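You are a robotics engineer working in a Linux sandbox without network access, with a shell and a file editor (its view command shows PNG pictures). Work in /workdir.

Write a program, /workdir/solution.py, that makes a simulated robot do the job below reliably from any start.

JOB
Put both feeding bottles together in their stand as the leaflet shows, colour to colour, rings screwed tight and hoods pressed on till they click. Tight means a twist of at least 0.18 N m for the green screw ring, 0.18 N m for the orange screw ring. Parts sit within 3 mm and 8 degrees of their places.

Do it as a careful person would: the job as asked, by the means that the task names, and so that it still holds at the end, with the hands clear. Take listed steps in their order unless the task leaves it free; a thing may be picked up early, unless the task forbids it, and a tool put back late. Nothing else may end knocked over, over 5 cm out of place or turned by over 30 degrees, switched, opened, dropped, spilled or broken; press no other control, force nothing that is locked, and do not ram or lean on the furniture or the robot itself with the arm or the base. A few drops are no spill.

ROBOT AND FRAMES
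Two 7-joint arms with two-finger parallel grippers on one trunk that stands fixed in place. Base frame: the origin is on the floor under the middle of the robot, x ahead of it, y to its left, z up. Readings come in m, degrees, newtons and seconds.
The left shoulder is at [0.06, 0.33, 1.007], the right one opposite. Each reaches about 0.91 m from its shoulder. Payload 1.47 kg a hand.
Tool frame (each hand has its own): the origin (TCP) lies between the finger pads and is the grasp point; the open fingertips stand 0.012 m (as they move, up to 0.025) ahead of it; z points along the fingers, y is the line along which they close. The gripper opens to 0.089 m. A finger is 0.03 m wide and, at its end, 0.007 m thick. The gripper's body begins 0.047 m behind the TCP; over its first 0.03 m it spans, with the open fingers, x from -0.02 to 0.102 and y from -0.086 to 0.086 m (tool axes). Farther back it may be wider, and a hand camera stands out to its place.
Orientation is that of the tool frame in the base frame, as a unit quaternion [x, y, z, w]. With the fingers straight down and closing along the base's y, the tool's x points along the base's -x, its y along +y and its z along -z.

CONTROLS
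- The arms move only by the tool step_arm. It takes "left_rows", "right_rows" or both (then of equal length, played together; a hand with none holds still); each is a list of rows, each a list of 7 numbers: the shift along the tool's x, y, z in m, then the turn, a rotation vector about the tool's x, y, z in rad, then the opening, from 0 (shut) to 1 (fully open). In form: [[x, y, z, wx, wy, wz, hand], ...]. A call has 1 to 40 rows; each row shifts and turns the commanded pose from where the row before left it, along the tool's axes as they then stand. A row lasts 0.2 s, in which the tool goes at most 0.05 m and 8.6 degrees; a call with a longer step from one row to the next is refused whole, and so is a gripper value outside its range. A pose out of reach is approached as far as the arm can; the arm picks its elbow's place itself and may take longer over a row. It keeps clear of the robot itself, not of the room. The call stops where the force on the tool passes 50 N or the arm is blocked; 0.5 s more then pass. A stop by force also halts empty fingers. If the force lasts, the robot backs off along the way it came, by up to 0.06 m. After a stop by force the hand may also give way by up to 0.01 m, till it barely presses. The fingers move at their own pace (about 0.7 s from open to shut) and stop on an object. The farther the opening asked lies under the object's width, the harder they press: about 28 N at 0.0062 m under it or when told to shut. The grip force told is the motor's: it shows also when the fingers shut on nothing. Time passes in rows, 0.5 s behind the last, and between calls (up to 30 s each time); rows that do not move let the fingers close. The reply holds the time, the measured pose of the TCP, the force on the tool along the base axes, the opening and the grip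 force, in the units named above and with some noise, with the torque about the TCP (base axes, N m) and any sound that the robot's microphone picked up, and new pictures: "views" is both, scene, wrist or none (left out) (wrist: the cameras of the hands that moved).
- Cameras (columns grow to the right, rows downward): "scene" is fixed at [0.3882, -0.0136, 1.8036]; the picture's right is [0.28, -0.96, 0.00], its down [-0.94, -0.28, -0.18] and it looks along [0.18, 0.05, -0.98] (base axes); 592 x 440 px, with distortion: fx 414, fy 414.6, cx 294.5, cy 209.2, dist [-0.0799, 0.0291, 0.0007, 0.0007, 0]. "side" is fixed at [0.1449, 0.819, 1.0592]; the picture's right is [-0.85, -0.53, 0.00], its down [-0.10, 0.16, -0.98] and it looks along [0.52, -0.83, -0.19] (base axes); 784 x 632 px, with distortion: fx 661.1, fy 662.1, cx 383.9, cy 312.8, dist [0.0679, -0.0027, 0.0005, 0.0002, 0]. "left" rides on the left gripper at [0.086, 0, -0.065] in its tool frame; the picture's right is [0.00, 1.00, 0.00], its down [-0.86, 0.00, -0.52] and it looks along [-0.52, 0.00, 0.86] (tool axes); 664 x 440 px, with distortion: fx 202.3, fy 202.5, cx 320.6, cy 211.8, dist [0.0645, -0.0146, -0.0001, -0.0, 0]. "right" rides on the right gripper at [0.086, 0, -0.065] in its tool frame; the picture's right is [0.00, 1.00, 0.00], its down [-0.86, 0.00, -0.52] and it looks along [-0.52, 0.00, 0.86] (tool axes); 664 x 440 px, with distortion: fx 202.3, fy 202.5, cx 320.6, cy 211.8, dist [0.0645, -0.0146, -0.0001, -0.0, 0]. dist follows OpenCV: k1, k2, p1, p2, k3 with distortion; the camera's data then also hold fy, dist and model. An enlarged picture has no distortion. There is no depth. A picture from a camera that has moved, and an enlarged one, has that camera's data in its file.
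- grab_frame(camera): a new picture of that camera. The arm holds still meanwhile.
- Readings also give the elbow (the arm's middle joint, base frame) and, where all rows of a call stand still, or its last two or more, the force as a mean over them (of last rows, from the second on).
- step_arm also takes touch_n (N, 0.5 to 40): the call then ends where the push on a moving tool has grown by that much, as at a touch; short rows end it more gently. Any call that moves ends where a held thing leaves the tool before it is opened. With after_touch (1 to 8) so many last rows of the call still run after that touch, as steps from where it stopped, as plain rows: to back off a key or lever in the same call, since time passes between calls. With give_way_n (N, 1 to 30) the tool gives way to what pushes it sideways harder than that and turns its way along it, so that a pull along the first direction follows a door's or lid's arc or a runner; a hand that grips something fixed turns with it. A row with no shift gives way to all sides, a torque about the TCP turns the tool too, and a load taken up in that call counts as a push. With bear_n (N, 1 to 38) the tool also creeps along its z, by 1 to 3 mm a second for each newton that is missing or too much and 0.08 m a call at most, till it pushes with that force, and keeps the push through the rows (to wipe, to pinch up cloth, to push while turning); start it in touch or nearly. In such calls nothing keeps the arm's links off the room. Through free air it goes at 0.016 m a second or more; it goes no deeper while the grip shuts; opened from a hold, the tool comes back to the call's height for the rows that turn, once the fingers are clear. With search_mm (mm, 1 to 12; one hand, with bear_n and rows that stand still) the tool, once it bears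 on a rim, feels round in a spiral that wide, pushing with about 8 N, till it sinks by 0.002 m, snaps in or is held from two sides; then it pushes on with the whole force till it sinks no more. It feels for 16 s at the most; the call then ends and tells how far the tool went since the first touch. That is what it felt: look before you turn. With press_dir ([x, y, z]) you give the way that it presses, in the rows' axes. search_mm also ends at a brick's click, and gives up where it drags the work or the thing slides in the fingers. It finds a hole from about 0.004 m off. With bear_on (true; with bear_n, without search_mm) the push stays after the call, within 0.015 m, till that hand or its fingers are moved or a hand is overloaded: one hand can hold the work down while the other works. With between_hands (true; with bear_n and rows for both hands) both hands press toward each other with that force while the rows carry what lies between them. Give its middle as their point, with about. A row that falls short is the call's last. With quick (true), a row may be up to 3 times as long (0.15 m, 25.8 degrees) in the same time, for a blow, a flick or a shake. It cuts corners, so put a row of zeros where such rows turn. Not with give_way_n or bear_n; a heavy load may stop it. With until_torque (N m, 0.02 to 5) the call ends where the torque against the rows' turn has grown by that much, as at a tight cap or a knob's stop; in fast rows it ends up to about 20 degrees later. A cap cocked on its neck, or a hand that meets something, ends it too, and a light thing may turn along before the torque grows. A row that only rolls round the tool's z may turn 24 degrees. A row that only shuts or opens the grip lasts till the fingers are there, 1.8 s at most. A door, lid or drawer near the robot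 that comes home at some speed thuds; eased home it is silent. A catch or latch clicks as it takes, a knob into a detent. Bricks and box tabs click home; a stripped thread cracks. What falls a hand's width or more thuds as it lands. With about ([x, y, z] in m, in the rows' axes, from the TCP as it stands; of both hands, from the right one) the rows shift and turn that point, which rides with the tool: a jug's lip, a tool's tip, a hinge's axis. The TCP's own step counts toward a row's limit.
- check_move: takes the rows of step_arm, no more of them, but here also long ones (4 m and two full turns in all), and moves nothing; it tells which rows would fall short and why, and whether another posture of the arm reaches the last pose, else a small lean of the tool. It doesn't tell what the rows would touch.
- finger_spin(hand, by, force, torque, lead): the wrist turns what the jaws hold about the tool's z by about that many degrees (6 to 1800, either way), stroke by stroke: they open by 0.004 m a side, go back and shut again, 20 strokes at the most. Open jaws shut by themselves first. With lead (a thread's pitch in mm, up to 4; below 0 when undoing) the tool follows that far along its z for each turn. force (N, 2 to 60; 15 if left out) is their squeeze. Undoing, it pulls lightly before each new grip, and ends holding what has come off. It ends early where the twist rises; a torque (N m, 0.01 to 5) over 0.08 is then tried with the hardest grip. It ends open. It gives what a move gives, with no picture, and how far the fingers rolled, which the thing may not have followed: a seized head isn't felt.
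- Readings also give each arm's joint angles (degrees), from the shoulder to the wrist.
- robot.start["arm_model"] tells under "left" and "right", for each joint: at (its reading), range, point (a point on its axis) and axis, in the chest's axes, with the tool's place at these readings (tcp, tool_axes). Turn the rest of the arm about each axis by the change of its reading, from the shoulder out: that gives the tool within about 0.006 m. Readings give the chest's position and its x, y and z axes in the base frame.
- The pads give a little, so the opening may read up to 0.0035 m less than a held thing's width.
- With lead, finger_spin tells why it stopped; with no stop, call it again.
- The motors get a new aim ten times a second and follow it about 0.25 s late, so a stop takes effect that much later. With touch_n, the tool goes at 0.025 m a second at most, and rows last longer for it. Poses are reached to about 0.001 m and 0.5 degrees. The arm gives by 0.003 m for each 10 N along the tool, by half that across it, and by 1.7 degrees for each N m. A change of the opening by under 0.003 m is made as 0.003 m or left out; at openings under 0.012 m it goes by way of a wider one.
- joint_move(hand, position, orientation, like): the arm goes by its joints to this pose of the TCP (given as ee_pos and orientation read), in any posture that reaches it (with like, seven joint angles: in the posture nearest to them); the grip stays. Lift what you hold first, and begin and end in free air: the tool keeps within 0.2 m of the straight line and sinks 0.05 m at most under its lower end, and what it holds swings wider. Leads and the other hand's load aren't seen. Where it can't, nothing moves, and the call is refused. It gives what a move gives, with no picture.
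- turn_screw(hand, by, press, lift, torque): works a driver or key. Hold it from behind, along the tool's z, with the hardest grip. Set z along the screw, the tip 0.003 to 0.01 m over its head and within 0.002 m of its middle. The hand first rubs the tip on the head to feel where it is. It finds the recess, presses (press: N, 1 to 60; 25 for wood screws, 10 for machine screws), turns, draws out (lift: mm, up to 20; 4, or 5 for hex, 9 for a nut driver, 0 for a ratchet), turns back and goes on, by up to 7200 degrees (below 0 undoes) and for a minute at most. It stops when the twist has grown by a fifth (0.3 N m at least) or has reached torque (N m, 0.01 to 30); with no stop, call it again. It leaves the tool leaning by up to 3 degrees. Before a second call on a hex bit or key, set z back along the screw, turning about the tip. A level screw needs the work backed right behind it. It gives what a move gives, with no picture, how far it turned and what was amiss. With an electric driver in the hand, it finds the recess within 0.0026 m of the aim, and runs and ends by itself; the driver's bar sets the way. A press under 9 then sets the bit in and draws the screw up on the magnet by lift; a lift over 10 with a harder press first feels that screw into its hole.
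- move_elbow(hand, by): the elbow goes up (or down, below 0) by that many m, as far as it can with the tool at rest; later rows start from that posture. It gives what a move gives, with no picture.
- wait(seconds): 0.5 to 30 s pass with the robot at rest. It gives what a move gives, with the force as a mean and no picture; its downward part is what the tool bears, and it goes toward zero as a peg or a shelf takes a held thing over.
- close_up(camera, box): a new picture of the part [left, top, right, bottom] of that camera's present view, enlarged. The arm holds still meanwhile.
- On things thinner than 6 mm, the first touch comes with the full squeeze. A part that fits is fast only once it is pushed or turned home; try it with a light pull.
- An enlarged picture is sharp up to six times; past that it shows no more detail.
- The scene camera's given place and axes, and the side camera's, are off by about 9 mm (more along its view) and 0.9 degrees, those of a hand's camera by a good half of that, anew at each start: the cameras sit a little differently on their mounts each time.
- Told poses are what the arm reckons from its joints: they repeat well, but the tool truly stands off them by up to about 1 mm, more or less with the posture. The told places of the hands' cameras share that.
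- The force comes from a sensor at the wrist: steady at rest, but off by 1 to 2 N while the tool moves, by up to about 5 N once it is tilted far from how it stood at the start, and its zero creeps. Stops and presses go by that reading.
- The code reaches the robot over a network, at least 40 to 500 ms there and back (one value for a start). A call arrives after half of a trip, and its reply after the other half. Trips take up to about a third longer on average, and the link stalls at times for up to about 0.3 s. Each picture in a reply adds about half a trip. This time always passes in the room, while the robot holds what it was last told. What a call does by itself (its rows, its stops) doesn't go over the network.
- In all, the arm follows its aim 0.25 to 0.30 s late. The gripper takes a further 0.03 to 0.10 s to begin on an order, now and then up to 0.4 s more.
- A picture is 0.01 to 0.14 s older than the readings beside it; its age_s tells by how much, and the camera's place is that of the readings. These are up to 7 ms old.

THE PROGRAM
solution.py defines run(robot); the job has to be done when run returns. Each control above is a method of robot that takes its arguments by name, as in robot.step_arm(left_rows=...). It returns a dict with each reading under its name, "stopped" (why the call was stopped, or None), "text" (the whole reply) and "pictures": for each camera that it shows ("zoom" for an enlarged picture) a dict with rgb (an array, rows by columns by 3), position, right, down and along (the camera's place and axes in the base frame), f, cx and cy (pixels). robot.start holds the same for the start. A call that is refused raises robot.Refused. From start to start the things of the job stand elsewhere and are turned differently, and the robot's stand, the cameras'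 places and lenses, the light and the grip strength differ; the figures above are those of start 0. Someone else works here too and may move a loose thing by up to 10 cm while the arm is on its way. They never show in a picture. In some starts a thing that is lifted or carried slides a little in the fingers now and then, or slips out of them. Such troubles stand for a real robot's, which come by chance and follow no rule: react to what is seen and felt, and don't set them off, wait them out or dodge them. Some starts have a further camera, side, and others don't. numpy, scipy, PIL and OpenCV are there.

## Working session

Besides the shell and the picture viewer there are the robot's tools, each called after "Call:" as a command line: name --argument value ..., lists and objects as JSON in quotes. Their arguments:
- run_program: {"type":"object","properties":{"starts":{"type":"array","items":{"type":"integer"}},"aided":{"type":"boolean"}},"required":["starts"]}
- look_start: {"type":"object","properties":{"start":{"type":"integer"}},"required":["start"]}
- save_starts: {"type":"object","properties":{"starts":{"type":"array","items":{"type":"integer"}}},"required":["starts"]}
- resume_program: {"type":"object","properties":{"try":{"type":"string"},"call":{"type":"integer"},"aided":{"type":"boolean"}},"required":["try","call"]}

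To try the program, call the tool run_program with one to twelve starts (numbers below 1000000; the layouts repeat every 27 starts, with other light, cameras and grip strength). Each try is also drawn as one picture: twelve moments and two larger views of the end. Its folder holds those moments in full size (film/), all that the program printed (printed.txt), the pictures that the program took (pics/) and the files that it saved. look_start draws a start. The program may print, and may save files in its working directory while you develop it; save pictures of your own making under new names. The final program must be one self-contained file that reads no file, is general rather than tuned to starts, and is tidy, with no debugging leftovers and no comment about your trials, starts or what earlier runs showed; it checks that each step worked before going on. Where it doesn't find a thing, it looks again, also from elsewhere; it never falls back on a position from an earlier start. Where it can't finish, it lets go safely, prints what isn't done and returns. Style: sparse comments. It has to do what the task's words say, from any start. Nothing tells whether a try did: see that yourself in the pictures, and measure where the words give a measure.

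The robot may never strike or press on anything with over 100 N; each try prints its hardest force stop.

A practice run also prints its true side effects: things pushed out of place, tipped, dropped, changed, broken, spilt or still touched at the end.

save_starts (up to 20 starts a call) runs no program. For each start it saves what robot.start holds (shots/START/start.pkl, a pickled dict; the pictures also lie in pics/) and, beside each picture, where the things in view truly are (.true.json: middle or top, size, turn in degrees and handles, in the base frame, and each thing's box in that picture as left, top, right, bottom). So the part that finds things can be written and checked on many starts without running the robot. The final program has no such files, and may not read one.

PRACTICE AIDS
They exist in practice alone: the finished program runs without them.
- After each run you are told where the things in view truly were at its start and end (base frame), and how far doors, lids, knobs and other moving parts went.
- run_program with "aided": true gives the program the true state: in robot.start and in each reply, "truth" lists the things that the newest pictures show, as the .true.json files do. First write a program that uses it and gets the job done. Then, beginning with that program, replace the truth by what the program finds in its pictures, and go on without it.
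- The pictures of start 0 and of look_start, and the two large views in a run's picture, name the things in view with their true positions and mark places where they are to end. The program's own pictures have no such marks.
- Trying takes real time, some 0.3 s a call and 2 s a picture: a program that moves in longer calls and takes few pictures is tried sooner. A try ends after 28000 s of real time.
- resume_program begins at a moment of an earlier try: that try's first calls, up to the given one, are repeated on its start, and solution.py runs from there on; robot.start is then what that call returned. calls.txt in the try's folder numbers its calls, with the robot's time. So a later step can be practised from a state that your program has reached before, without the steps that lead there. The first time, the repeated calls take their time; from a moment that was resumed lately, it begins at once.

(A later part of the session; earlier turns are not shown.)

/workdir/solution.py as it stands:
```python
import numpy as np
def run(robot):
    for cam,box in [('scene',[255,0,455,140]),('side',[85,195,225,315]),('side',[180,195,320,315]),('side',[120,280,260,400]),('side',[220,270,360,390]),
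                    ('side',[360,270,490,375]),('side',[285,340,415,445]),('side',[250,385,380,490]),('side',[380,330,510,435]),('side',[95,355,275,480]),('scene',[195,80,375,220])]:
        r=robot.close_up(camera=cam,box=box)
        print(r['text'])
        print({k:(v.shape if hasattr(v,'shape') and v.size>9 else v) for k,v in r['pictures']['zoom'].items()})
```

View /workdir/tmp/m1.png

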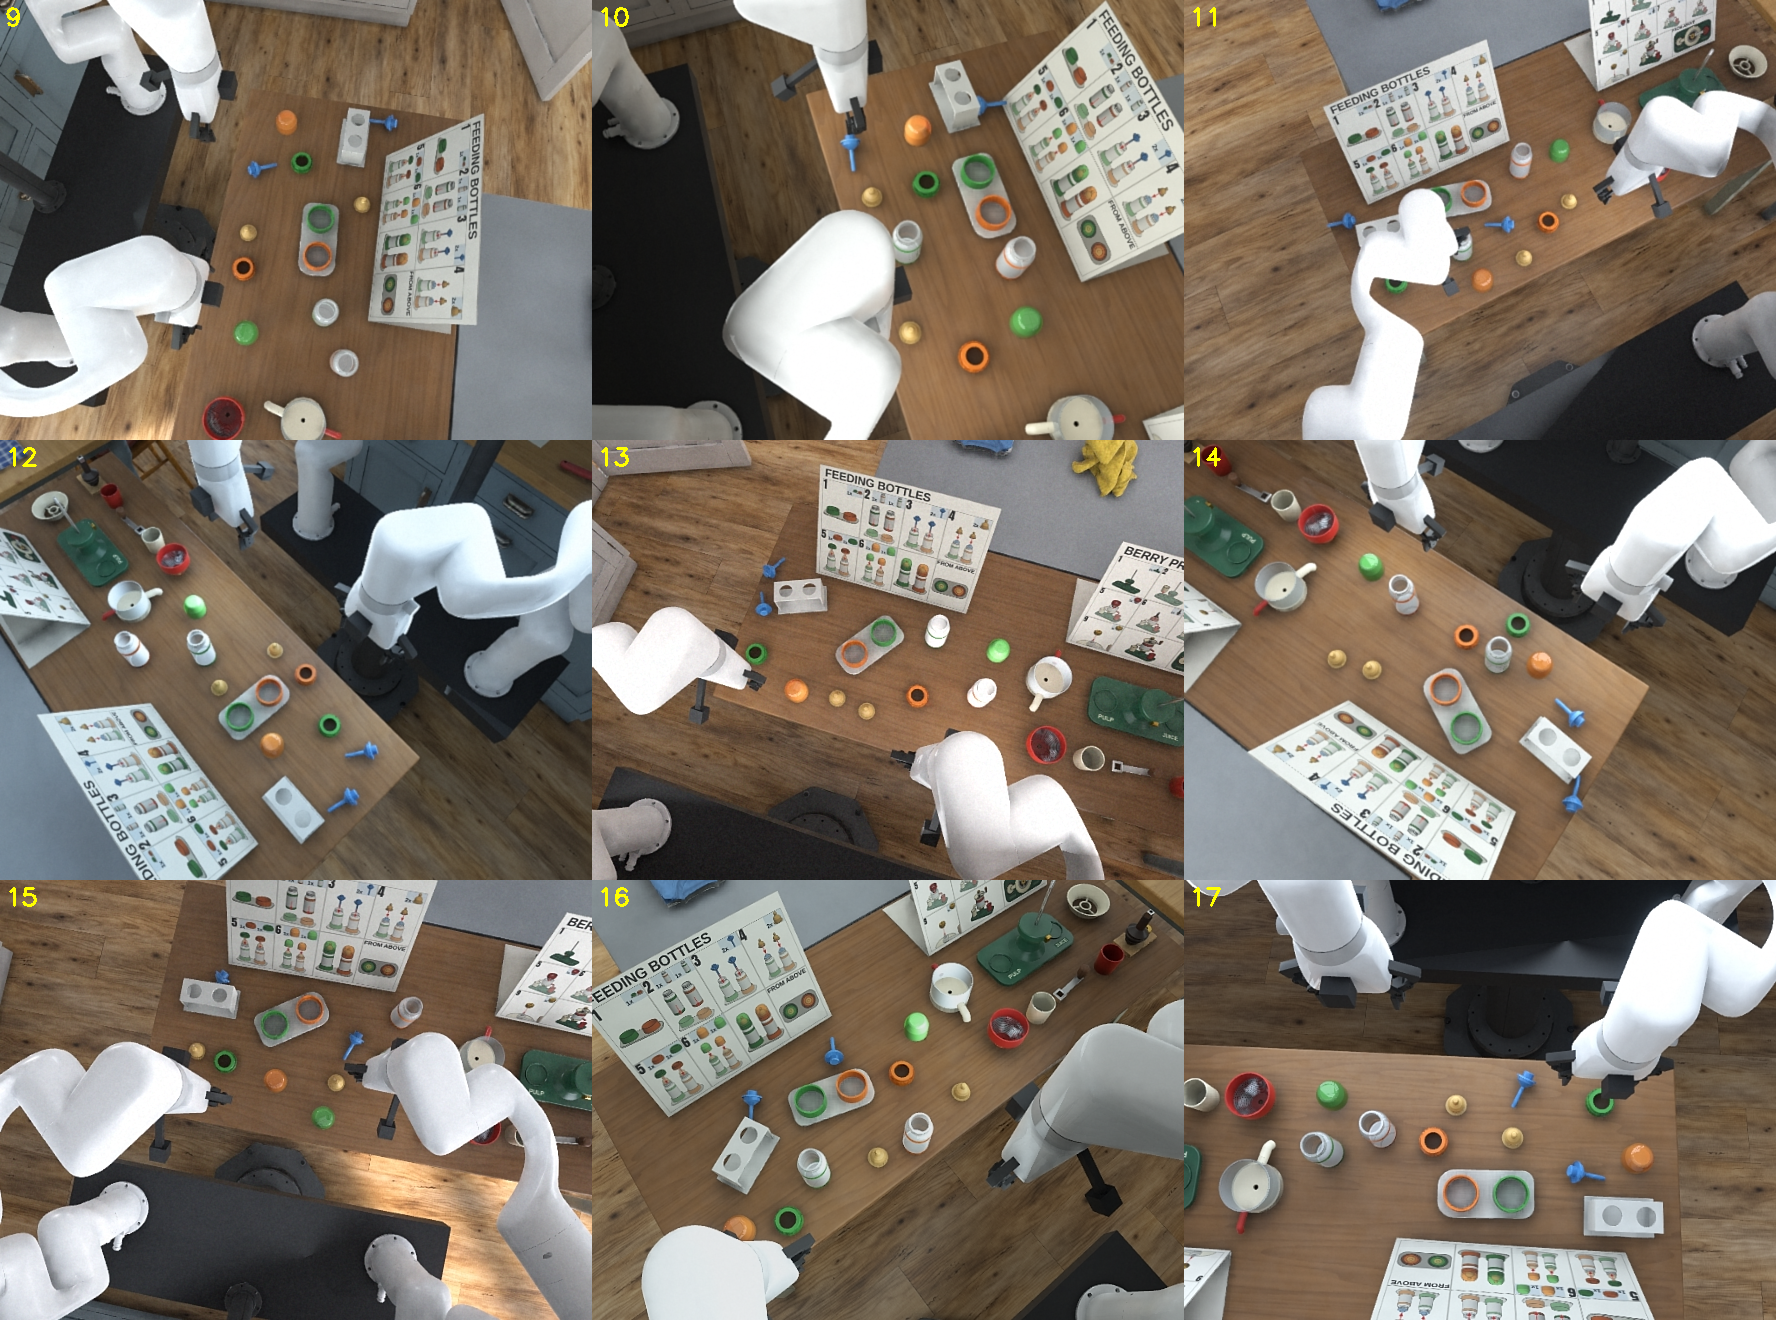

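View /workdir/tmp/m2.png

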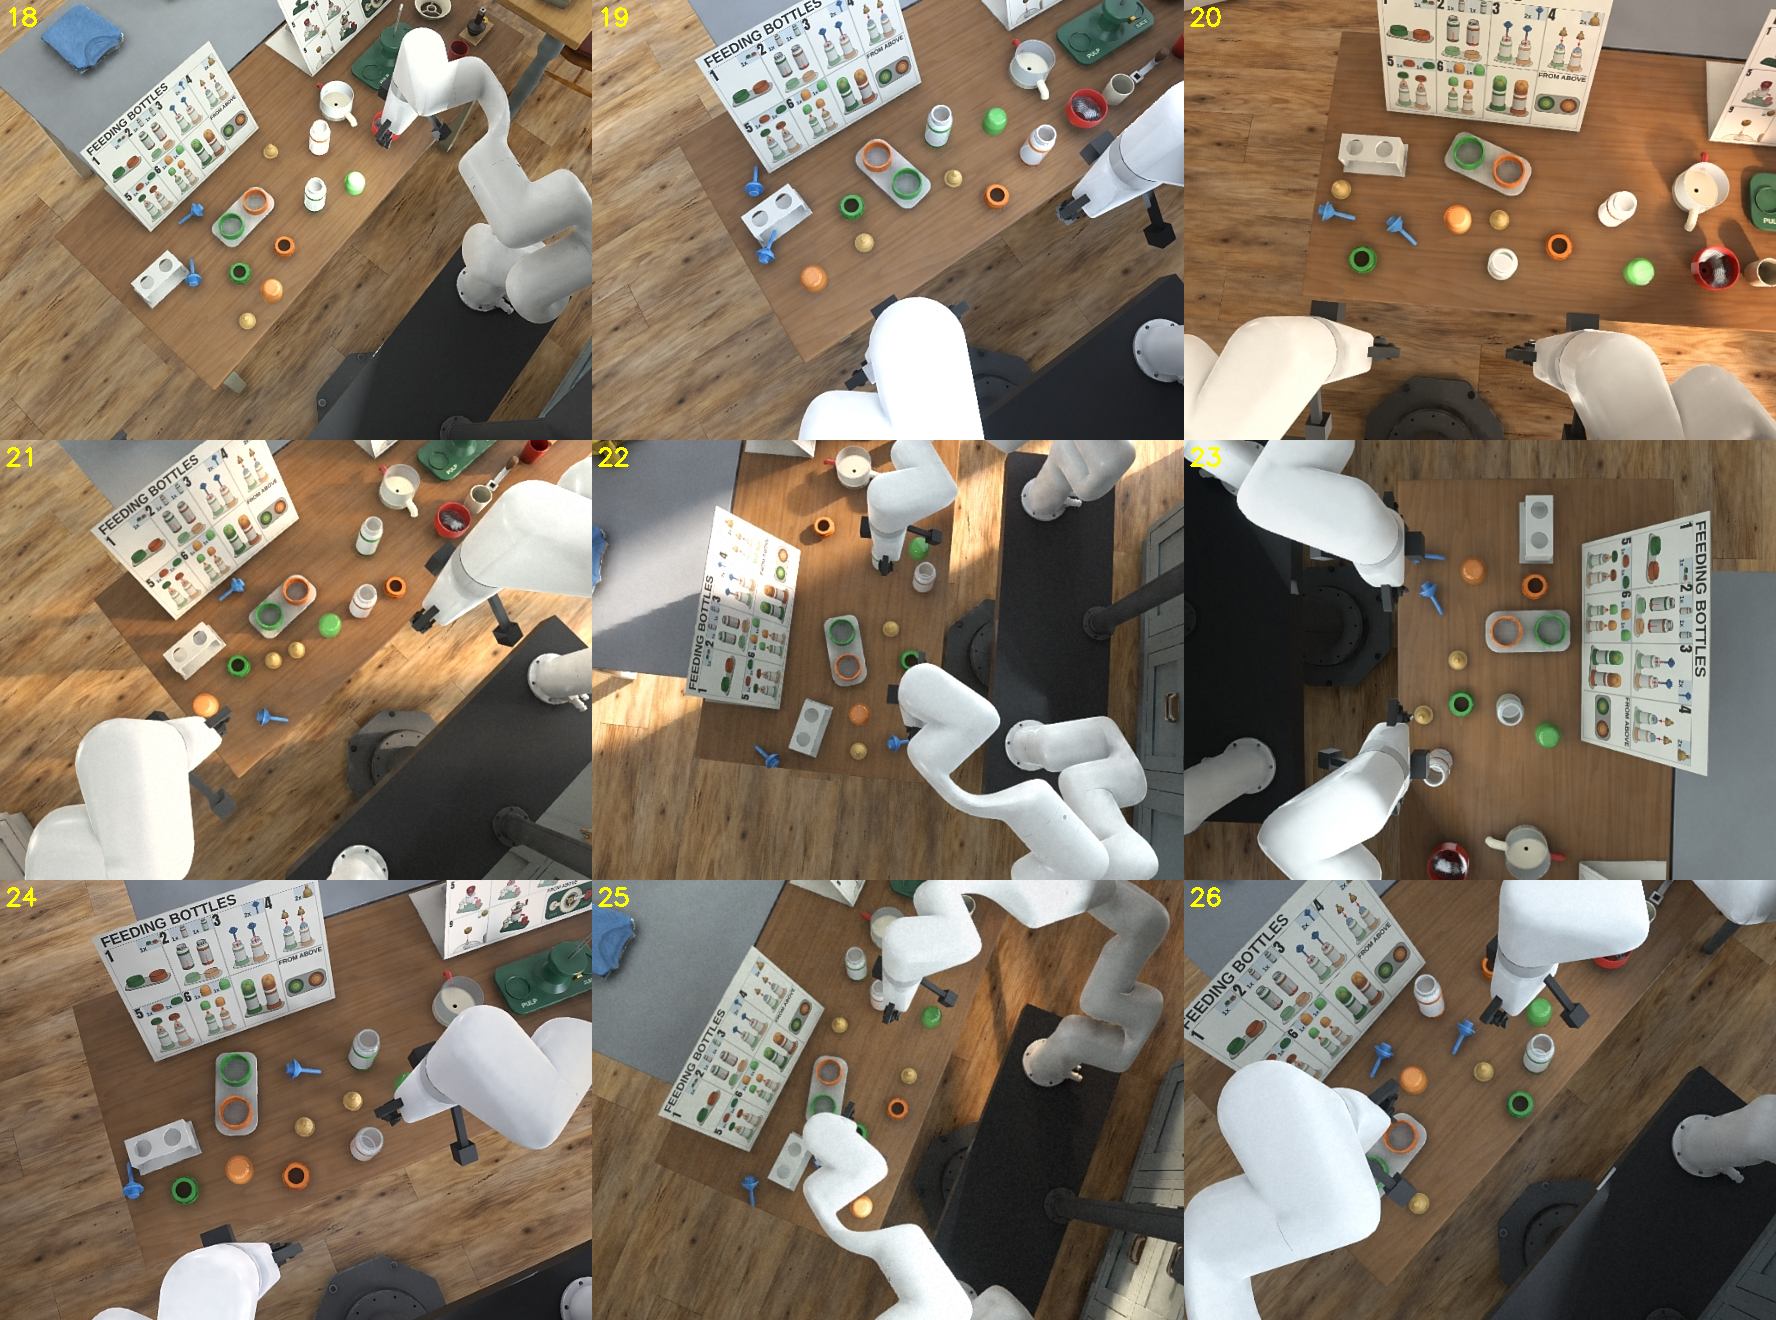

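```bash
cd /workdir; mkdir -p exp; cat > exp/lib.py <<'E'
import numpy as np, pickle
from scipy.spatial.transform import Rotation as Rot
np.set_printoptions(precision=4,suppress=True,linewidth=200)
DOWN=np.diag([-1.,1,-1])
def rz(d): return Rot.from_euler('z',d,degrees=True).as_matrix()
def ry(d): return Rot.from_euler('y',d,degrees=True).as_matrix()
def rx(d): return Rot.from_euler('x',d,degrees=True).as_matrix()
class B:
    def __init__(s,robot):
        s.r=robot; s.st=dict(robot.start); s.g={h:min(1,s.st[h+'_opening']/0.0888) for h in('left','right')}; s.n=0
        s.truth=robot.start.get('truth')
    def call(s,name,**k):
        r=getattr(s.r,name)(**k); s.st.update(r); s.n+=1
        if r.get('truth'): s.truth=r['truth']
        return r
    def pose(s,h): return np.array(s.st[h+'_ee_pos']),Rot.from_quat(s.st[h+'_orientation']).as_matrix()
    def rows(s,h,p,R,g,step=0.04,turn=7):
        p0,R0=s.pose(h); w=Rot.from_matrix(R0.T@R).as_rotvec()
        n=int(max(1,np.ceil(np.linalg.norm(p-p0)/step),np.ceil(np.degrees(np.linalg.norm(w))/turn)))
        out=[]
        for i in range(n):
            Ri=R0@Rot.from_rotvec(w*i/n).as_matrix()
            out.append([*map(float,Ri.T@(p-p0)/n),*map(float,w/n),float(g)])
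        return out
    def go(s,h,p=None,R=None,g=None,step=0.04,turn=7,still=0,**k):
        p0,R0=s.pose(h); p=p0 if p is None else np.array(p,float); R=R0 if R is None else R
        if g is not None: s.g[h]=g
        rows=s.rows(h,p,R,s.g[h],step,turn)+[[0]*6+[float(s.g[h])]]*still
        while rows:
            r=s.call('step_arm',**{h+'_rows':rows[:40]},**k); rows=rows[40:]
            if r['stopped']: break
        q,Q=s.pose(h)
        print(s.n,h,'t',r['clock'],'at',q,'err',(q-p)*1000,'%.2f'%np.degrees(Rot.from_matrix(Q.T@R).magnitude()),'F',r[h+'_wrist_force'],'T',r[h+'_ft_torque'],'op',r[h+'_opening'],r[h+'_grasp_force'],r['stopped'],s.extra(r))
        return r
    def extra(s,r):
        return [l for l in r['text'].split('\n') if not l.startswith(('left_','right_','chest','clock'))]
    def thing(s,name,near=None):
        c=[t for t in s.truth if t['name']==name]
        if near is not None: c.sort(key=lambda t:np.linalg.norm(np.array(t['centre'][:2])-near[:2]))
        return c[0]
    def zoom(s,cam,P,size,save=None):
        c=s.st['pictures'].get(cam) if cam in s.st.get('pictures',{}) else None
        c=dict(s.r.start['pictures'][cam]) if cam in s.r.start.get('pictures',{}) else dict(CAMS[cam])
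        if cam in('left','right'):
            p,R=s.pose(cam); c['position']=p+R@[0.086,0,-0.065]; c['right']=R@[0,1,0]; c['down']=R@[-.856,0,-.517]; c['along']=R@[-.517,0,.856]
        d=np.array(P)-c['position']; z=d@c['along']; u=c['cx']+c['f']*(d@c['right'])/z; v=c['cy']+c['f']*(d@c['down'])/z
        H,W=c['rgb'].shape[:2] if 'rgb' in c else c['shape']; hh=c['f']*size/z/2; hw=hh*W/H
        box=[int(max(0,u-hw)),int(max(0,v-hh)),int(min(W,u+hw)),int(min(H,v+hh))]
        r=s.call('close_up',camera=cam,box=box)
        print(s.n,'zoom',cam,box)
        return r
CAMS={'left':dict(f=202.3,cx=320.6,cy=211.8,shape=(440,664)),'right':dict(f=202.3,cx=320.6,cy=211.8,shape=(440,664))}
E
cat > exp/e1.py <<'E'
def run(robot):
    b=B(robot)
    c=robot.start['pictures']['side']
    C=c['position']; a=c['along'].copy(); a[2]=0; a/=np.linalg.norm(a)
    P=C+a*0.55; P[2]=1.03
    yaw=np.degrees(np.arctan2(a[1],a[0]))
    print(P,yaw)
    for dy in (0,90):
        R=rz(yaw+dy)@DOWN
        b.go('left',P,R,g=1)
        b.go('left',P,R,g=1)
        print(b.st['text'])
        b.zoom('side',P+[0,0,0.08],0.28)
        b.go('left',P,R,g=0.5,still=3)
        b.zoom('side',P+[0,0,0.04],0.14)
        b.go('left',P,R,g=0.0,still=3)
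        b.zoom('side',P+[0,0,0.04],0.14)
    b.call('grab_frame',camera='left')
    print(robot.check_move(left_rows=[[-.3,0,0,0,0,0,1],[0,0,0.2,0,0,0,1]])['text'])
    print(robot.check_move(left_rows=[[0,0,0,0,0,3,1],[0,0,0,0,0,3,1]]))
E
cat exp/lib.py exp/e1.py > solution.py
```

```text
(no output)
```

Call:
run_program --starts '[0]' --aided true

```text
start 0: the program ran to its end; ended at 22 s after 17 calls; force stops 0; side effects: none; picture: runs/004_start0/film.png
truly, at the start (base frame, m): bottle stand middle [0.697, 0.043, 0.757], turned -90.0 degrees; green feeding bottle middle [0.725, -0.13, 0.799], turned -113.0 degrees; vent tube middle [0.818, 0.337, 0.754], turned -113.0 degrees; teat middle [0.573, 0.071, 0.761], turned 170.0 degrees; orange feeding bottle middle [0.692, -0.252, 0.799], turned -37.0 degrees; vent tube middle [0.56, 0.277, 0.754], turned -111.0 degrees; teat middle [0.551, -0.14, 0.761], turned -24.0 degrees; green screw ring middle [0.593, 0.142, 0.75], turned 9.0 degrees; green hood middle [0.536, -0.239, 0.765], turned -180.0 degrees; orange screw ring middle [0.589, -0.037, 0.75], turned 135.0 degrees; orange hood middle [0.641, 0.241, 0.765], turned -7.0 degrees; cone sieve middle [0.565, -0.42, 0.774], turned -90.0 degrees
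truly, at the end (base frame, m): bottle stand middle [0.697, 0.043, 0.757], turned -90.0 degrees; green feeding bottle middle [0.725, -0.13, 0.799], turned -113.0 degrees; vent tube middle [0.818, 0.337, 0.754], turned -113.0 degrees; teat middle [0.573, 0.071, 0.761], turned 170.0 degrees; orange feeding bottle middle [0.692, -0.252, 0.799], turned -37.0 degrees; vent tube middle [0.56, 0.277, 0.754], turned -111.0 degrees; teat middle [0.551, -0.14, 0.761], turned -24.0 degrees; green screw ring middle [0.593, 0.142, 0.75], turned 9.0 degrees; green hood middle [0.536, -0.239, 0.765], turned -180.0 degrees; orange screw ring middle [0.589, -0.037, 0.75], turned 135.0 degrees; orange hood middle [0.641, 0.241, 0.765], turned -7.0 degrees; drip rack middle [0.736, 0.269, 0.774], turned -86.0 degrees; cone sieve middle [0.565, -0.42, 0.774], turned -90.0 degrees
 19.4 at [0.4384 0.3533 1.03  ] err [ 0.475  -0.2579  0.    ] 0.18 F [0.1, 0.2, 0.1] T [-0.03, 0.03, 0.0] op 0.0 22.2 None ["left joints allow a turn about the tool's z of: [90.0, -310.0]"]
14 zoom side [277, 82, 490, 254]
every row is in reach
{'stopped': None, 'text': "left hand would fall short: row 1, 2 (row 1: the arm would meet the robot's body; short by 0.0 m and 77.0 degrees; another posture of the arm reaches the last pose)", 'left hand would fall short': "row 1, 2 (row 1: the arm would meet the robot's body; short by 0.0 m and 77.0 degrees; another posture of the arm reaches the last pose)", 'truth': [{'name': 'bottle stand', 'centre': [0.697, 0.043, 0.757], 'size': [0.18, 0.088, 0.034], 'yaw': -90.0, 'tilt': 0, 'foot_top_z': [0.74, 0.774]}, {'name': 'green feeding bottle', 'centre': [0.725, -0.13, 0.799], 'size': [0.054, 0.054, 0.118], 'yaw': -113.0, 'tilt': 0, 'foot_top_z': [0.74, 0.858]}, {'name': 'vent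 tube', 'centre': [0.818, 0.337, 0.754], 'size': [0.041, 0.041, 0.075], 'yaw': -113.0, 'tilt': 74, 'foot_top_z': [0.724, 0.784]}, {'name': 'teat', 'centre': [0.573, 0.071, 0.761], 'size': [0.04, 0.04, 0.042], 'yaw': 170.0, 'tilt': 0, 'foot_top_z': [0.74, 0.782]}, {'name': 'orange feeding bottle', 'centre': [0.692, -0.252, 0.799], 'size': [0.054, 0.054, 0.118], 'yaw': -37.0, 'tilt': 0, 'foot_top_z': [0.74, 0.858]}, {'name': 'vent tube', 'centre': [0.56, 0.277, 0.754], 'size': [0.041, 0.041, 0.075], 'yaw': -111.0, 'tilt': 74, 'foot_top_z': [0.718, 0.789]}, {'name': 'teat', 'centre': [0.551, -0.14, 0.761], 'size': [0.04, 0.04, 0.042], 'yaw': -24.0, 'tilt': 0, 'foot_top_z': [0.74, 0.782]}, {'name': 'green screw ring', 'centre': [0.593, 0.142, 0.75], 'size': [0.054, 0.054, 0.021], 'yaw': 9.0, 'tilt': 0, 'foot_top_z': [0.74, 0.761]}, {'name': 'green hood', 'centre': [0.536, -0.239, 0.765], 'size': [0.055, 0.055, 0.05], 'yaw': -180.0, 'tilt': 0, 'foot_top_z': [0.74, 0.79]}, {'name': 'orange screw ring', 'centre': [0.589, -0.037, 0.75], 'size': [0.054, 0.054, 0.021], 'yaw': 135.0, 'tilt': 0, 'foot_top_z': [0.74, 0.761]}, {'name': 'orange hood', 'centre': [0.641, 0.241, 0.765], 'size': [0.055, 0.055, 0.05], 'yaw': -7.0, 'tilt': 0, 'foot_top_z': [0.74, 0.79]}, {'name': 'drip rack', 'centre': [0.736, 0.269, 0.774], 'size': [0.132, 0.072, 0.069], 'yaw': -86.0, 'tilt': 0, 'foot_top_z': [0.74, 0.809]}, {'name': 'cone sieve', 'centre': [0.565, -0.42, 0.774], 'size': [0.083, 0.083, 0.068], 'yaw': -90.0, 'tilt': 0, 'foot_top_z': [0.74, 0.808]}], 'pictures': {}}
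```

```bash
cd /workdir; cut -c1-260 runs/004_start0/printed.txt | head -70 | grep -v '^right_\|^chest'; python3 - <<'E'
import cv2,glob,numpy as np
f=sorted(glob.glob('runs/004_start0/pics/*zoom*.png'))
print(f)
I=[cv2.resize(cv2.imread(x),(588,477)) for x in f]
cv2.imwrite('tmp/a.png',np.vstack([np.hstack(I[0:3]),np.hstack(I[3:6])]))
E
```

```text
[0.4379 0.3536 1.03  ] -57.80701214139026
1 left t 2.6 at [0.4382 0.3532 1.0289] err [ 0.275  -0.3579 -1.1   ] 0.58 F [0.7, 0.7, 0.3] T [-0.1, 0.1, 0.0] op 0.0888 0.0 None ["left joints allow a turn about the tool's z of: [0.0, -360.0]"]
2 left t 3.8 at [0.4378 0.3541 1.0306] err [-0.125   0.5421  0.6   ] 0.54 F [0.0, -0.1, 0.1] T [0.02, 0.01, 0.0] op 0.0888 0.1 None ["left joints allow a turn about the tool's z of: [0.0, -360.0]"]
clock: 3.8
left_ee_pos: [0.4378, 0.3541, 1.0306]
left_orientation: [0.482, 0.876, 0.002, -0.004]
left_wrist_force: [0.0, -0.1, 0.1]
left_ft_torque: [0.02, 0.01, 0.0]
left_opening: 0.0888
left_grasp_force: 0.1
left_joint angles: [122.5, -99.6, -37.9, 116.2, -72.2, 141.0, -175.3]
left_elbow: [0.2462, 0.5621, 0.9992]
left joints allow a turn about the tool's z of: [0.0, -360.0]
3 zoom side [167, 0, 600, 291]
4 left t 6.4 at [0.4377 0.354  1.0298] err [-0.225   0.4421 -0.2   ] 0.32 F [0.0, 0.0, -0.1] T [0.01, 0.01, -0.01] op 0.044 0.1 None ["left joints allow a turn about the tool's z of: [0.0, -360.0]"]
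5 zoom side [277, 82, 490, 254]
6 left t 8.8 at [0.4378 0.3529 1.03  ] err [-0.125  -0.6579  0.    ] 0.12 F [0.0, 0.2, 0.1] T [-0.03, 0.0, 0.0] op 0.0 22.6 None ["left joints allow a turn about the tool's z of: [0.0, -360.0]"]
7 zoom side [277, 82, 490, 254]
8 left t 13.1 at [0.4383 0.3534 1.0303] err [ 0.375  -0.1579  0.3   ] 0.08 F [-0.2, 0.1, 0.0] T [-0.01, -0.01, 0.0] op 0.0888 0.1 None ["left joints allow a turn about the tool's z of: [90.0, -310.0]"]
9 left t 14.4 at [0.4383 0.3532 1.0303] err [ 0.375  -0.3579  0.3   ] 0.14 F [0.1, 0.3, 0.1] T [-0.04, 0.02, 0.0] op 0.0888 0.1 None ["left joints allow a turn about the tool's z of: [90.0, -310.0]"]
clock: 14.4
left_ee_pos: [0.4383, 0.3532, 1.0303]
left_orientation: [-0.276, 0.961, 0.0, 0.0]
left_wrist_force: [0.1, 0.3, 0.1]
left_ft_torque: [-0.04, 0.02, 0.0]
left_opening: 0.0888
left_grasp_force: 0.1
left_joint angles: [112.3, -91.4, -45.4, 117.7, -66.8, 129.2, -90.2]
left_elbow: [0.2061, 0.5881, 1.0369]
left joints allow a turn about the tool's z of: [90.0, -310.0]
10 zoom side [167, 0, 600, 291]
11 left t 16.9 at [0.4371 0.3539 1.03  ] err [-0.825   0.3421  0.    ] 0.14 F [0.2, 0.2, 0.0] T [-0.03, 0.04, 0.0] op 0.044 0.1 None ["left joints allow a turn about the tool's z of: [90.0, -310.0]"]
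12 zoom side [277, 82, 490, 254]
13 left t 19.4 at [0.4384 0.3533 1.03  ] err [ 0.475  -0.2579  0.    ] 0.18 F [0.1, 0.2, 0.1] T [-0.03, 0.03, 0.0] op 0.0 22.2 None ["left joints allow a turn about the tool's z of: [90.0, -310.0]"]
14 zoom side [277, 82, 490, 254]
every row is in reach
{'stopped': None, 'text': "left hand would fall short: row 1, 2 (row 1: the arm would meet the robot's body; short by 0.0 m and 77.0 degrees; another posture of the arm reaches the last pose)", 'left hand would fall short': "row 1, 2 (row 1: the arm would meet
['runs/004_start0/pics/003_zoom.png', 'runs/004_start0/pics/006_zoom.png', 'runs/004_start0/pics/008_zoom.png', 'runs/004_start0/pics/012_zoom.png', 'runs/004_start0/pics/014_zoom.png', 'runs/004_start0/pics/017_zoom.png']
```

View /workdir/tmp/a.png

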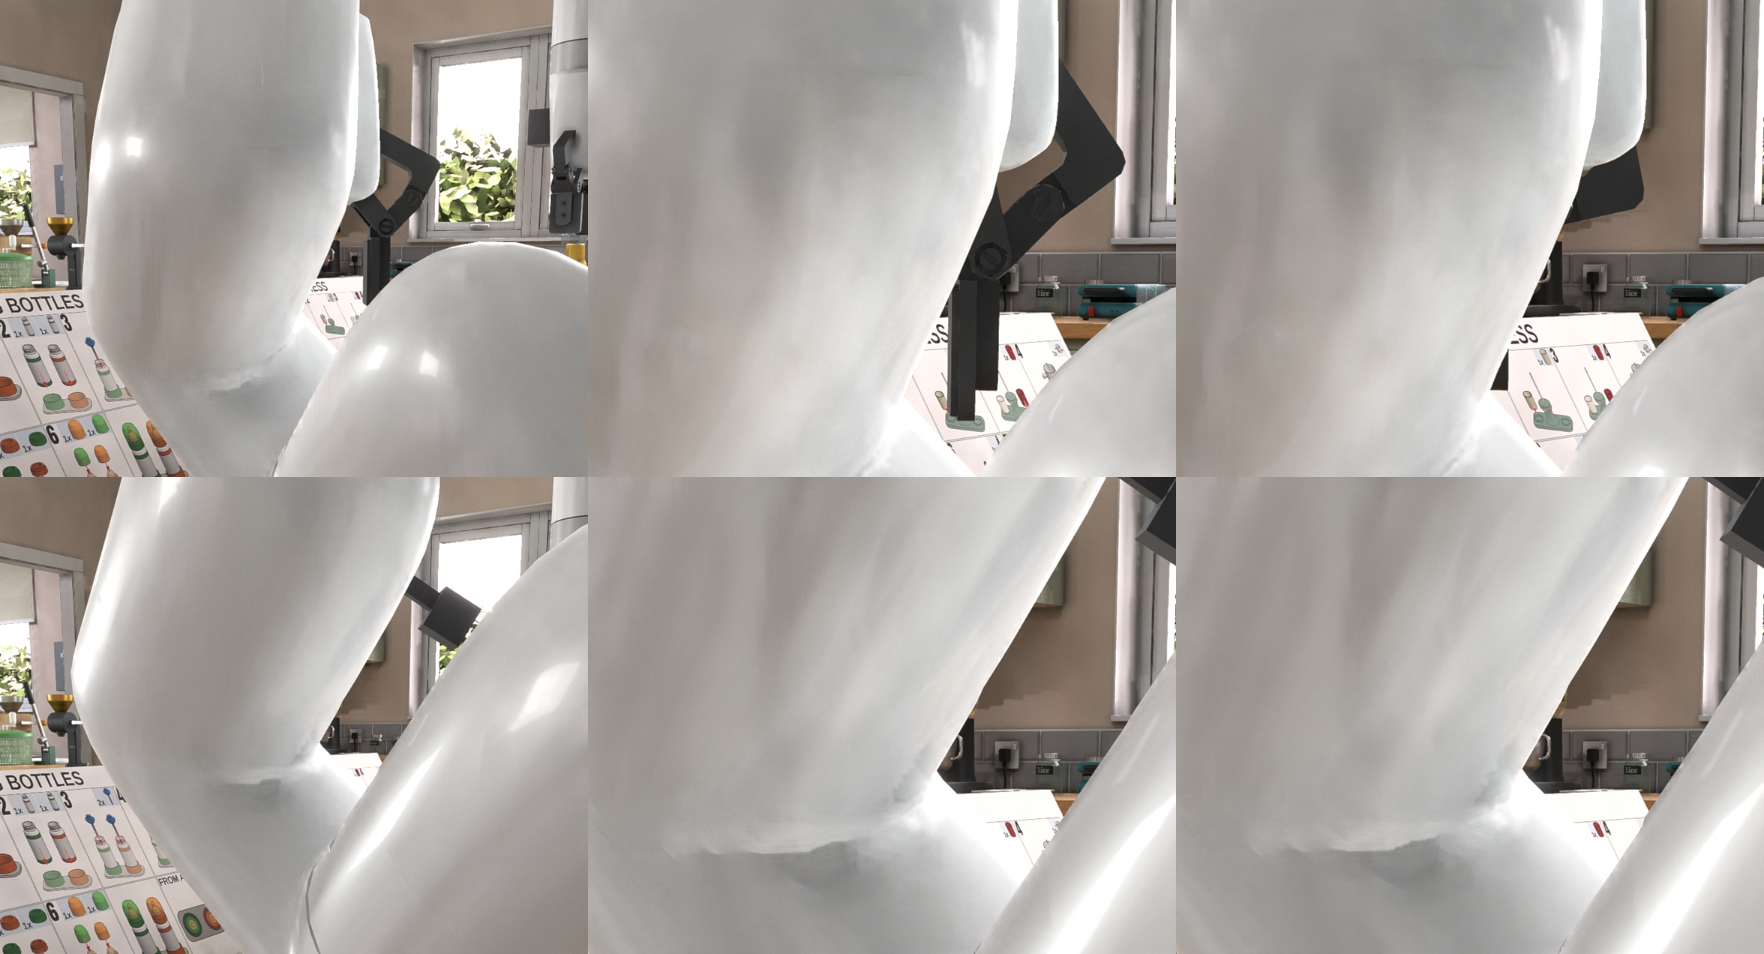

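```bash
cd /workdir; python3 - <<'E'
s=open('exp/lib.py').read()
s=s.replace("        s.truth=robot.start.get('truth')\n","        s.truth=robot.start.get('truth'); s.cmd={h:s.pose(h) for h in('left','right')}\n")
s=s.replace("        if r.get('truth'): s.truth=r['truth']\n","        if r.get('truth'): s.truth=r['truth']\n        if r['stopped'] or name in('finger_spin','joint_move') or 'bear_n' in k or 'give_way_n' in k:\n            for h in('left','right'):\n                if k.get('hand')==h or h+'_rows' in k: s.cmd[h]=s.pose(h)\n")
s=s.replace("p0,R0=s.pose(h); w=Rot","p0,R0=s.cmd[h]; w=Rot")
s=s.replace("p0,R0=s.pose(h); p=p0 if","p0,R0=s.cmd[h]; p=p0 if")
s=s.replace("        while rows:\n","        s.cmd[h]=(p,R)\n        while rows:\n")
s=s.replace("('left_','right_','chest','clock')","('left_','right_','chest','clock','left joints','right joints')")
s=s.replace("r['stopped'],s.extra(r))","r['stopped'],s.extra(r),'q',np.round(r[h+'_joint angles']).astype(int).tolist())")
open('exp/lib.py','w').write(s)
E
cat > exp/e1.py <<'E'
def run(robot):
    b=B(robot)
    c=robot.start['pictures']['side']
    C=c['position']
    b.go('left',[0.45,0.33,1.3])
    P=np.array([0.6,-0.05,1.03]); a=P-C
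    yaw=np.degrees(np.arctan2(a[1],a[0]))
    print(P,yaw)
    for dy in (0,90):
        R=rz(yaw+dy)@DOWN
        b.go('right',P,R,g=1)
        b.zoom('side',P+[0,0,0.1],0.30)
        b.go('right',P,R,g=0.5,still=3)
        b.zoom('side',P+[0,0,0.04],0.16)
        b.go('right',P,R,g=0.0,still=3)
        b.zoom('side',P+[0,0,0.04],0.16)
E
cat exp/lib.py exp/e1.py > solution.py
```

```text
(no output)
```

Call:
run_program --starts '[0]' --aided true

```text
start 0: the program ran to its end; ended at 24 s after 13 calls; force stops 0; side effects: none; picture: runs/005_start0/film.png
truly, at the start (base frame, m): bottle stand middle [0.697, 0.043, 0.757], turned -90.0 degrees; green feeding bottle middle [0.725, -0.13, 0.799], turned -113.0 degrees; vent tube middle [0.818, 0.337, 0.754], turned -113.0 degrees; teat middle [0.573, 0.071, 0.761], turned 170.0 degrees; orange feeding bottle middle [0.692, -0.252, 0.799], turned -37.0 degrees; vent tube middle [0.56, 0.277, 0.754], turned -111.0 degrees; teat middle [0.551, -0.14, 0.761], turned -24.0 degrees; green screw ring middle [0.593, 0.142, 0.75], turned 9.0 degrees; green hood middle [0.536, -0.239, 0.765], turned -180.0 degrees; orange screw ring middle [0.589, -0.037, 0.75], turned 135.0 degrees; orange hood middle [0.641, 0.241, 0.765], turned -7.0 degrees; cone sieve middle [0.565, -0.42, 0.774], turned -90.0 degrees
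truly, at the end (base frame, m): bottle stand middle [0.697, 0.043, 0.757], turned -90.0 degrees; green feeding bottle middle [0.725, -0.13, 0.799], turned -113.0 degrees; vent tube middle [0.818, 0.337, 0.754], turned -113.0 degrees; teat middle [0.573, 0.071, 0.761], turned 170.0 degrees; orange feeding bottle middle [0.692, -0.252, 0.799], turned -37.0 degrees; vent tube middle [0.56, 0.277, 0.754], turned -111.0 degrees; teat middle [0.551, -0.14, 0.761], turned -24.0 degrees; green screw ring middle [0.593, 0.142, 0.75], turned 9.0 degrees; green hood middle [0.536, -0.239, 0.765], turned -180.0 degrees; orange screw ring middle [0.589, -0.037, 0.75], turned 135.0 degrees; orange hood middle [0.641, 0.241, 0.765], turned -7.0 degrees; leaflet middle [0.934, 0.035, 0.873], turned -87.0 degrees; drip rack middle [0.736, 0.269, 0.774], turned -86.0 degrees
1 left t 2.4 at [0.4499 0.3294 1.3001] err [-0.1 -0.6  0.1] 0.00 F [-0.1, 0.2, 0.0] T [-0.01, 0.0, 0.0] op 0.0888 0.1 None [] q [113, -13, -92, 54, -16, 124, -168]
[ 0.6  -0.05  1.03] -62.35870584515024
2 right t 5.3 at [ 0.6007 -0.0496  1.0297] err [ 0.7  0.4 -0.3] 0.48 F [0.1, 0.4, 0.0] T [-0.05, 0.02, 0.0] op 0.0888 0.0 None [] q [59, 37, -51, 68, 28, 88, -104]
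3 zoom side [308, 26, 568, 236]
4 right t 8.2 at [ 0.6002 -0.0498  1.0297] err [ 0.2  0.2 -0.3] 0.26 F [0.3, 0.1, 0.3] T [-0.01, 0.04, 0.0] op 0.044 0.0 None [] q [59, 37, -51, 68, 28, 88, -105]
5 zoom side [369, 119, 506, 229]
6 right t 11.2 at [ 0.6002 -0.0497  1.0297] err [ 0.2  0.3 -0.3] 0.26 F [0.2, -0.1, 0.2] T [0.02, 0.01, -0.01] op 0.0 22.5 None [] q [59, 37, -51, 68, 28, 88, -105]
7 zoom side [369, 119, 506, 229]
8 right t 16.2 at [ 0.5997 -0.0494  1.0311] err [-0.3  0.6  1.1] 0.27 F [0.2, 0.1, 0.1] T [-0.01, 0.01, 0.0] op 0.0888 0.2 None [] q [15, 29, 19, 69, -9, 83, -175]
9 zoom side [308, 26, 568, 236]
10 right t 19.9 at [ 0.6001 -0.0503  1.0305] err [ 0.1 -0.3  0.5] 0.27 F [0.1, 0.1, 0.2] T [-0.01, -0.01, -0.01] op 0.044 0.0 None [] q [14, 29, 19, 69, -9, 83, -175]
11 zoom side [369, 119, 506, 229]
12 right t 22.8 at [ 0.6001 -0.0502  1.0305] err [ 0.1 -0.2  0.5] 0.27 F [0.4, 0.0, 0.3] T [0.01, 0.04, -0.01] op 0.0 21.9 None [] q [14, 29, 19, 69, -9, 83, -175]
13 zoom side [369, 119, 506, 229]
```

```bash
cd /workdir; cat > tmp/mz.py <<'E'
import cv2,glob,numpy as np,sys
d=sys.argv[1] if len(sys.argv)>1 and sys.argv[1]!='-' else sorted(glob.glob('runs/*'))[-1]
pat=sys.argv[2] if len(sys.argv)>2 else '*zoom*'
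cols=int(sys.argv[3]) if len(sys.argv)>3 else 3
w=int(sys.argv[4]) if len(sys.argv)>4 else 520
f=sorted(glob.glob(d+'/pics/'+pat+'.png'))
if len(sys.argv)>5: f=eval('f['+sys.argv[5]+']')
I=[]
for x in f:
    im=cv2.imread(x); h=int(w*0.8); s=min(w/im.shape[1],h/im.shape[0]); im=cv2.resize(im,None,fx=s,fy=s,interpolation=cv2.INTER_AREA)
    o=np.zeros((h,w,3),np.uint8); o[:im.shape[0],:im.shape[1]]=im[:h,:w]; cv2.putText(o,x.split('/')[-1][:-4],(3,14),0,0.5,(0,255,255),1); I.append(o)
while len(I)%cols: I.append(I[0]*0)
cv2.imwrite('tmp/a.png',np.vstack([np.hstack(I[i:i+cols]) for i in range(0,len(I),cols)]))
print(d,len(f))
E
python3 tmp/mz.py - '*zoom*' 3 560
```

```text
runs/005_start0 6
```

View /workdir/tmp/a.png

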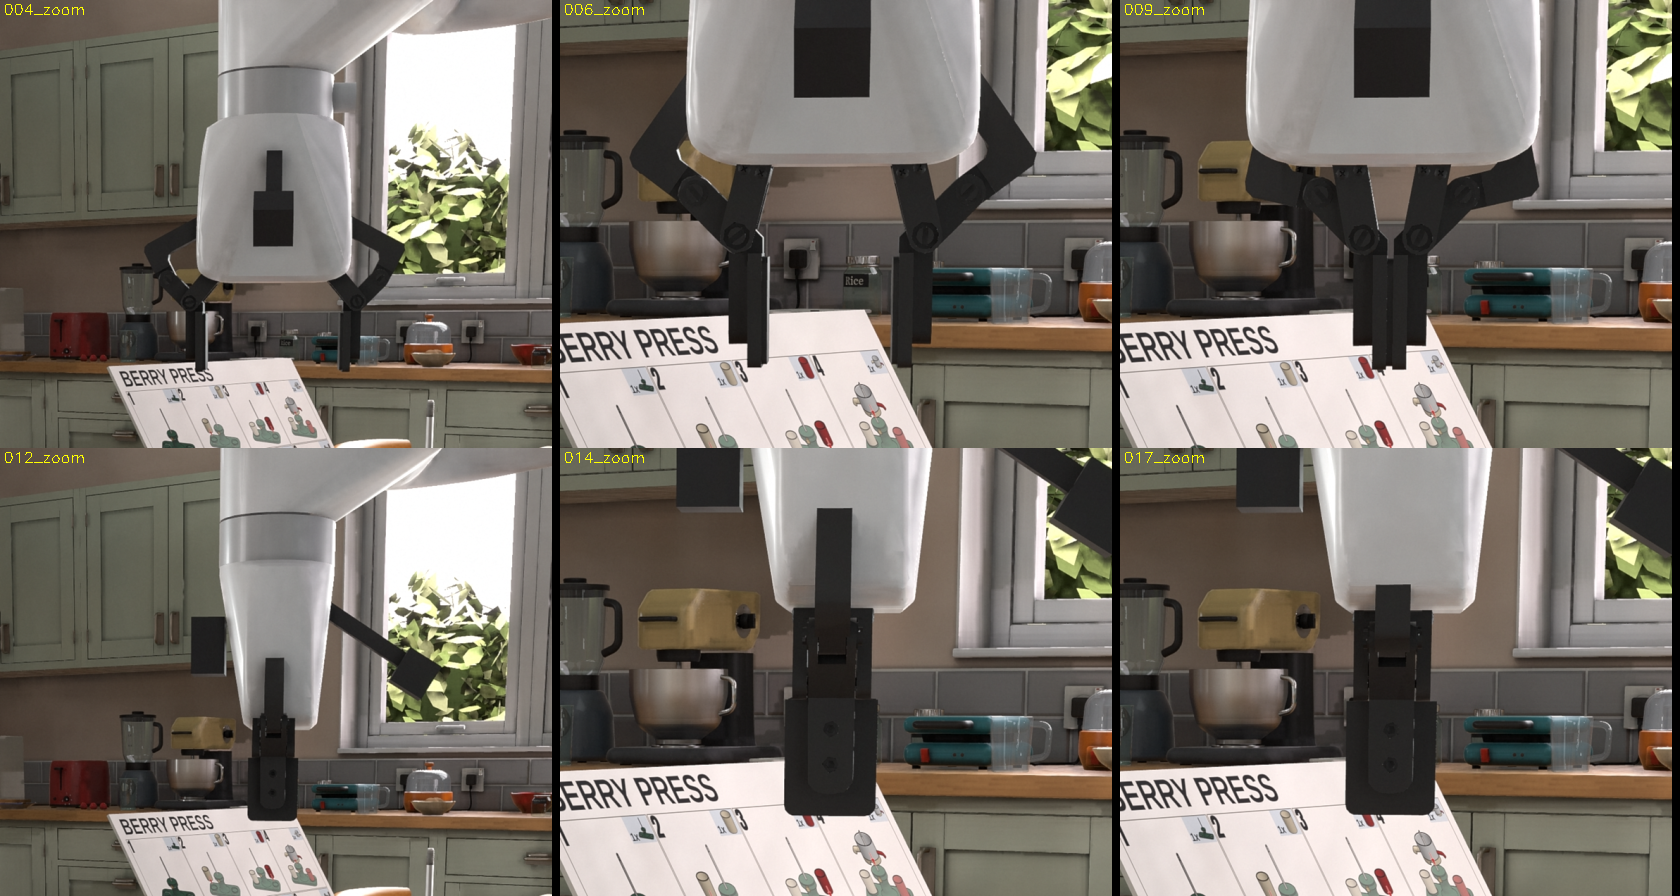

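```bash
cd /workdir
cat > tmp/prof.py <<'E'
import cv2,json,numpy as np
d='runs/003_start0/pics/'
def grid(n,P,hw,z0,z1,S=8,off=(0,0)):
    c=json.load(open(d+n+'_zoom.json')); im=cv2.imread(d+n+'_zoom.png')
    C=np.array(c['position']); P=np.array(P); a=P-C; a[2]=0; a/=np.linalg.norm(a); r=np.array([a[1],-a[0],0])
    u,z=np.meshgrid(np.arange(-hw*S,hw*S)/S,np.arange(z1*S,z0*S,-1)/S)
    X=P+(u[...,None]+off[0])*r*1e-3+(z[...,None]+off[1])*np.array([0,0,1e-3])-C
    w=X@c['along']; o=cv2.remap(im,(c['cx']+c['f']*(X@c['right'])/w).astype('f'),(c['cy']+c['f']*(X@c['down'])/w).astype('f'),cv2.INTER_CUBIC)
    o=(255*(o/255.)**0.8).astype(np.uint8)
    for x in range(-hw//5*5,hw,5):
        for zz in range(z0//5*5,z1,5):
            cv2.circle(o,((x+hw)*S,(z1-zz)*S),1,(255,255,255) if x else (0,0,255),-1)
    for zz in range(z0//10*10,z1,10): cv2.putText(o,str(zz),(0,(z1-zz)*S+4),0,0.4,(0,255,255),1)
    for x in range(-hw//10*10,hw,10): cv2.putText(o,str(x),((x+hw)*S-8,12),0,0.4,(0,255,255),1)
    return o
def pad(I):
    h=max(i.shape[0] for i in I); return np.hstack([np.pad(i,((0,h-i.shape[0]),(0,0),(0,0))) for i in I])
import sys
A=pad([grid('010',[.573,.071,.74],35,-20,55),grid('007',[.593,.142,.74],40,-20,55),grid('008',[.641,.241,.74],40,-20,65)])
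cv2.imwrite('tmp/a.png',A)
B=pad([grid('006',[.725,-.13,.74],45,-15,135,6),grid('007',[.697,.088,.74],60,-30,60,6)])
cv2.imwrite('tmp/b.png',B)
E
python3 tmp/prof.py
```

```text
(no output)
```

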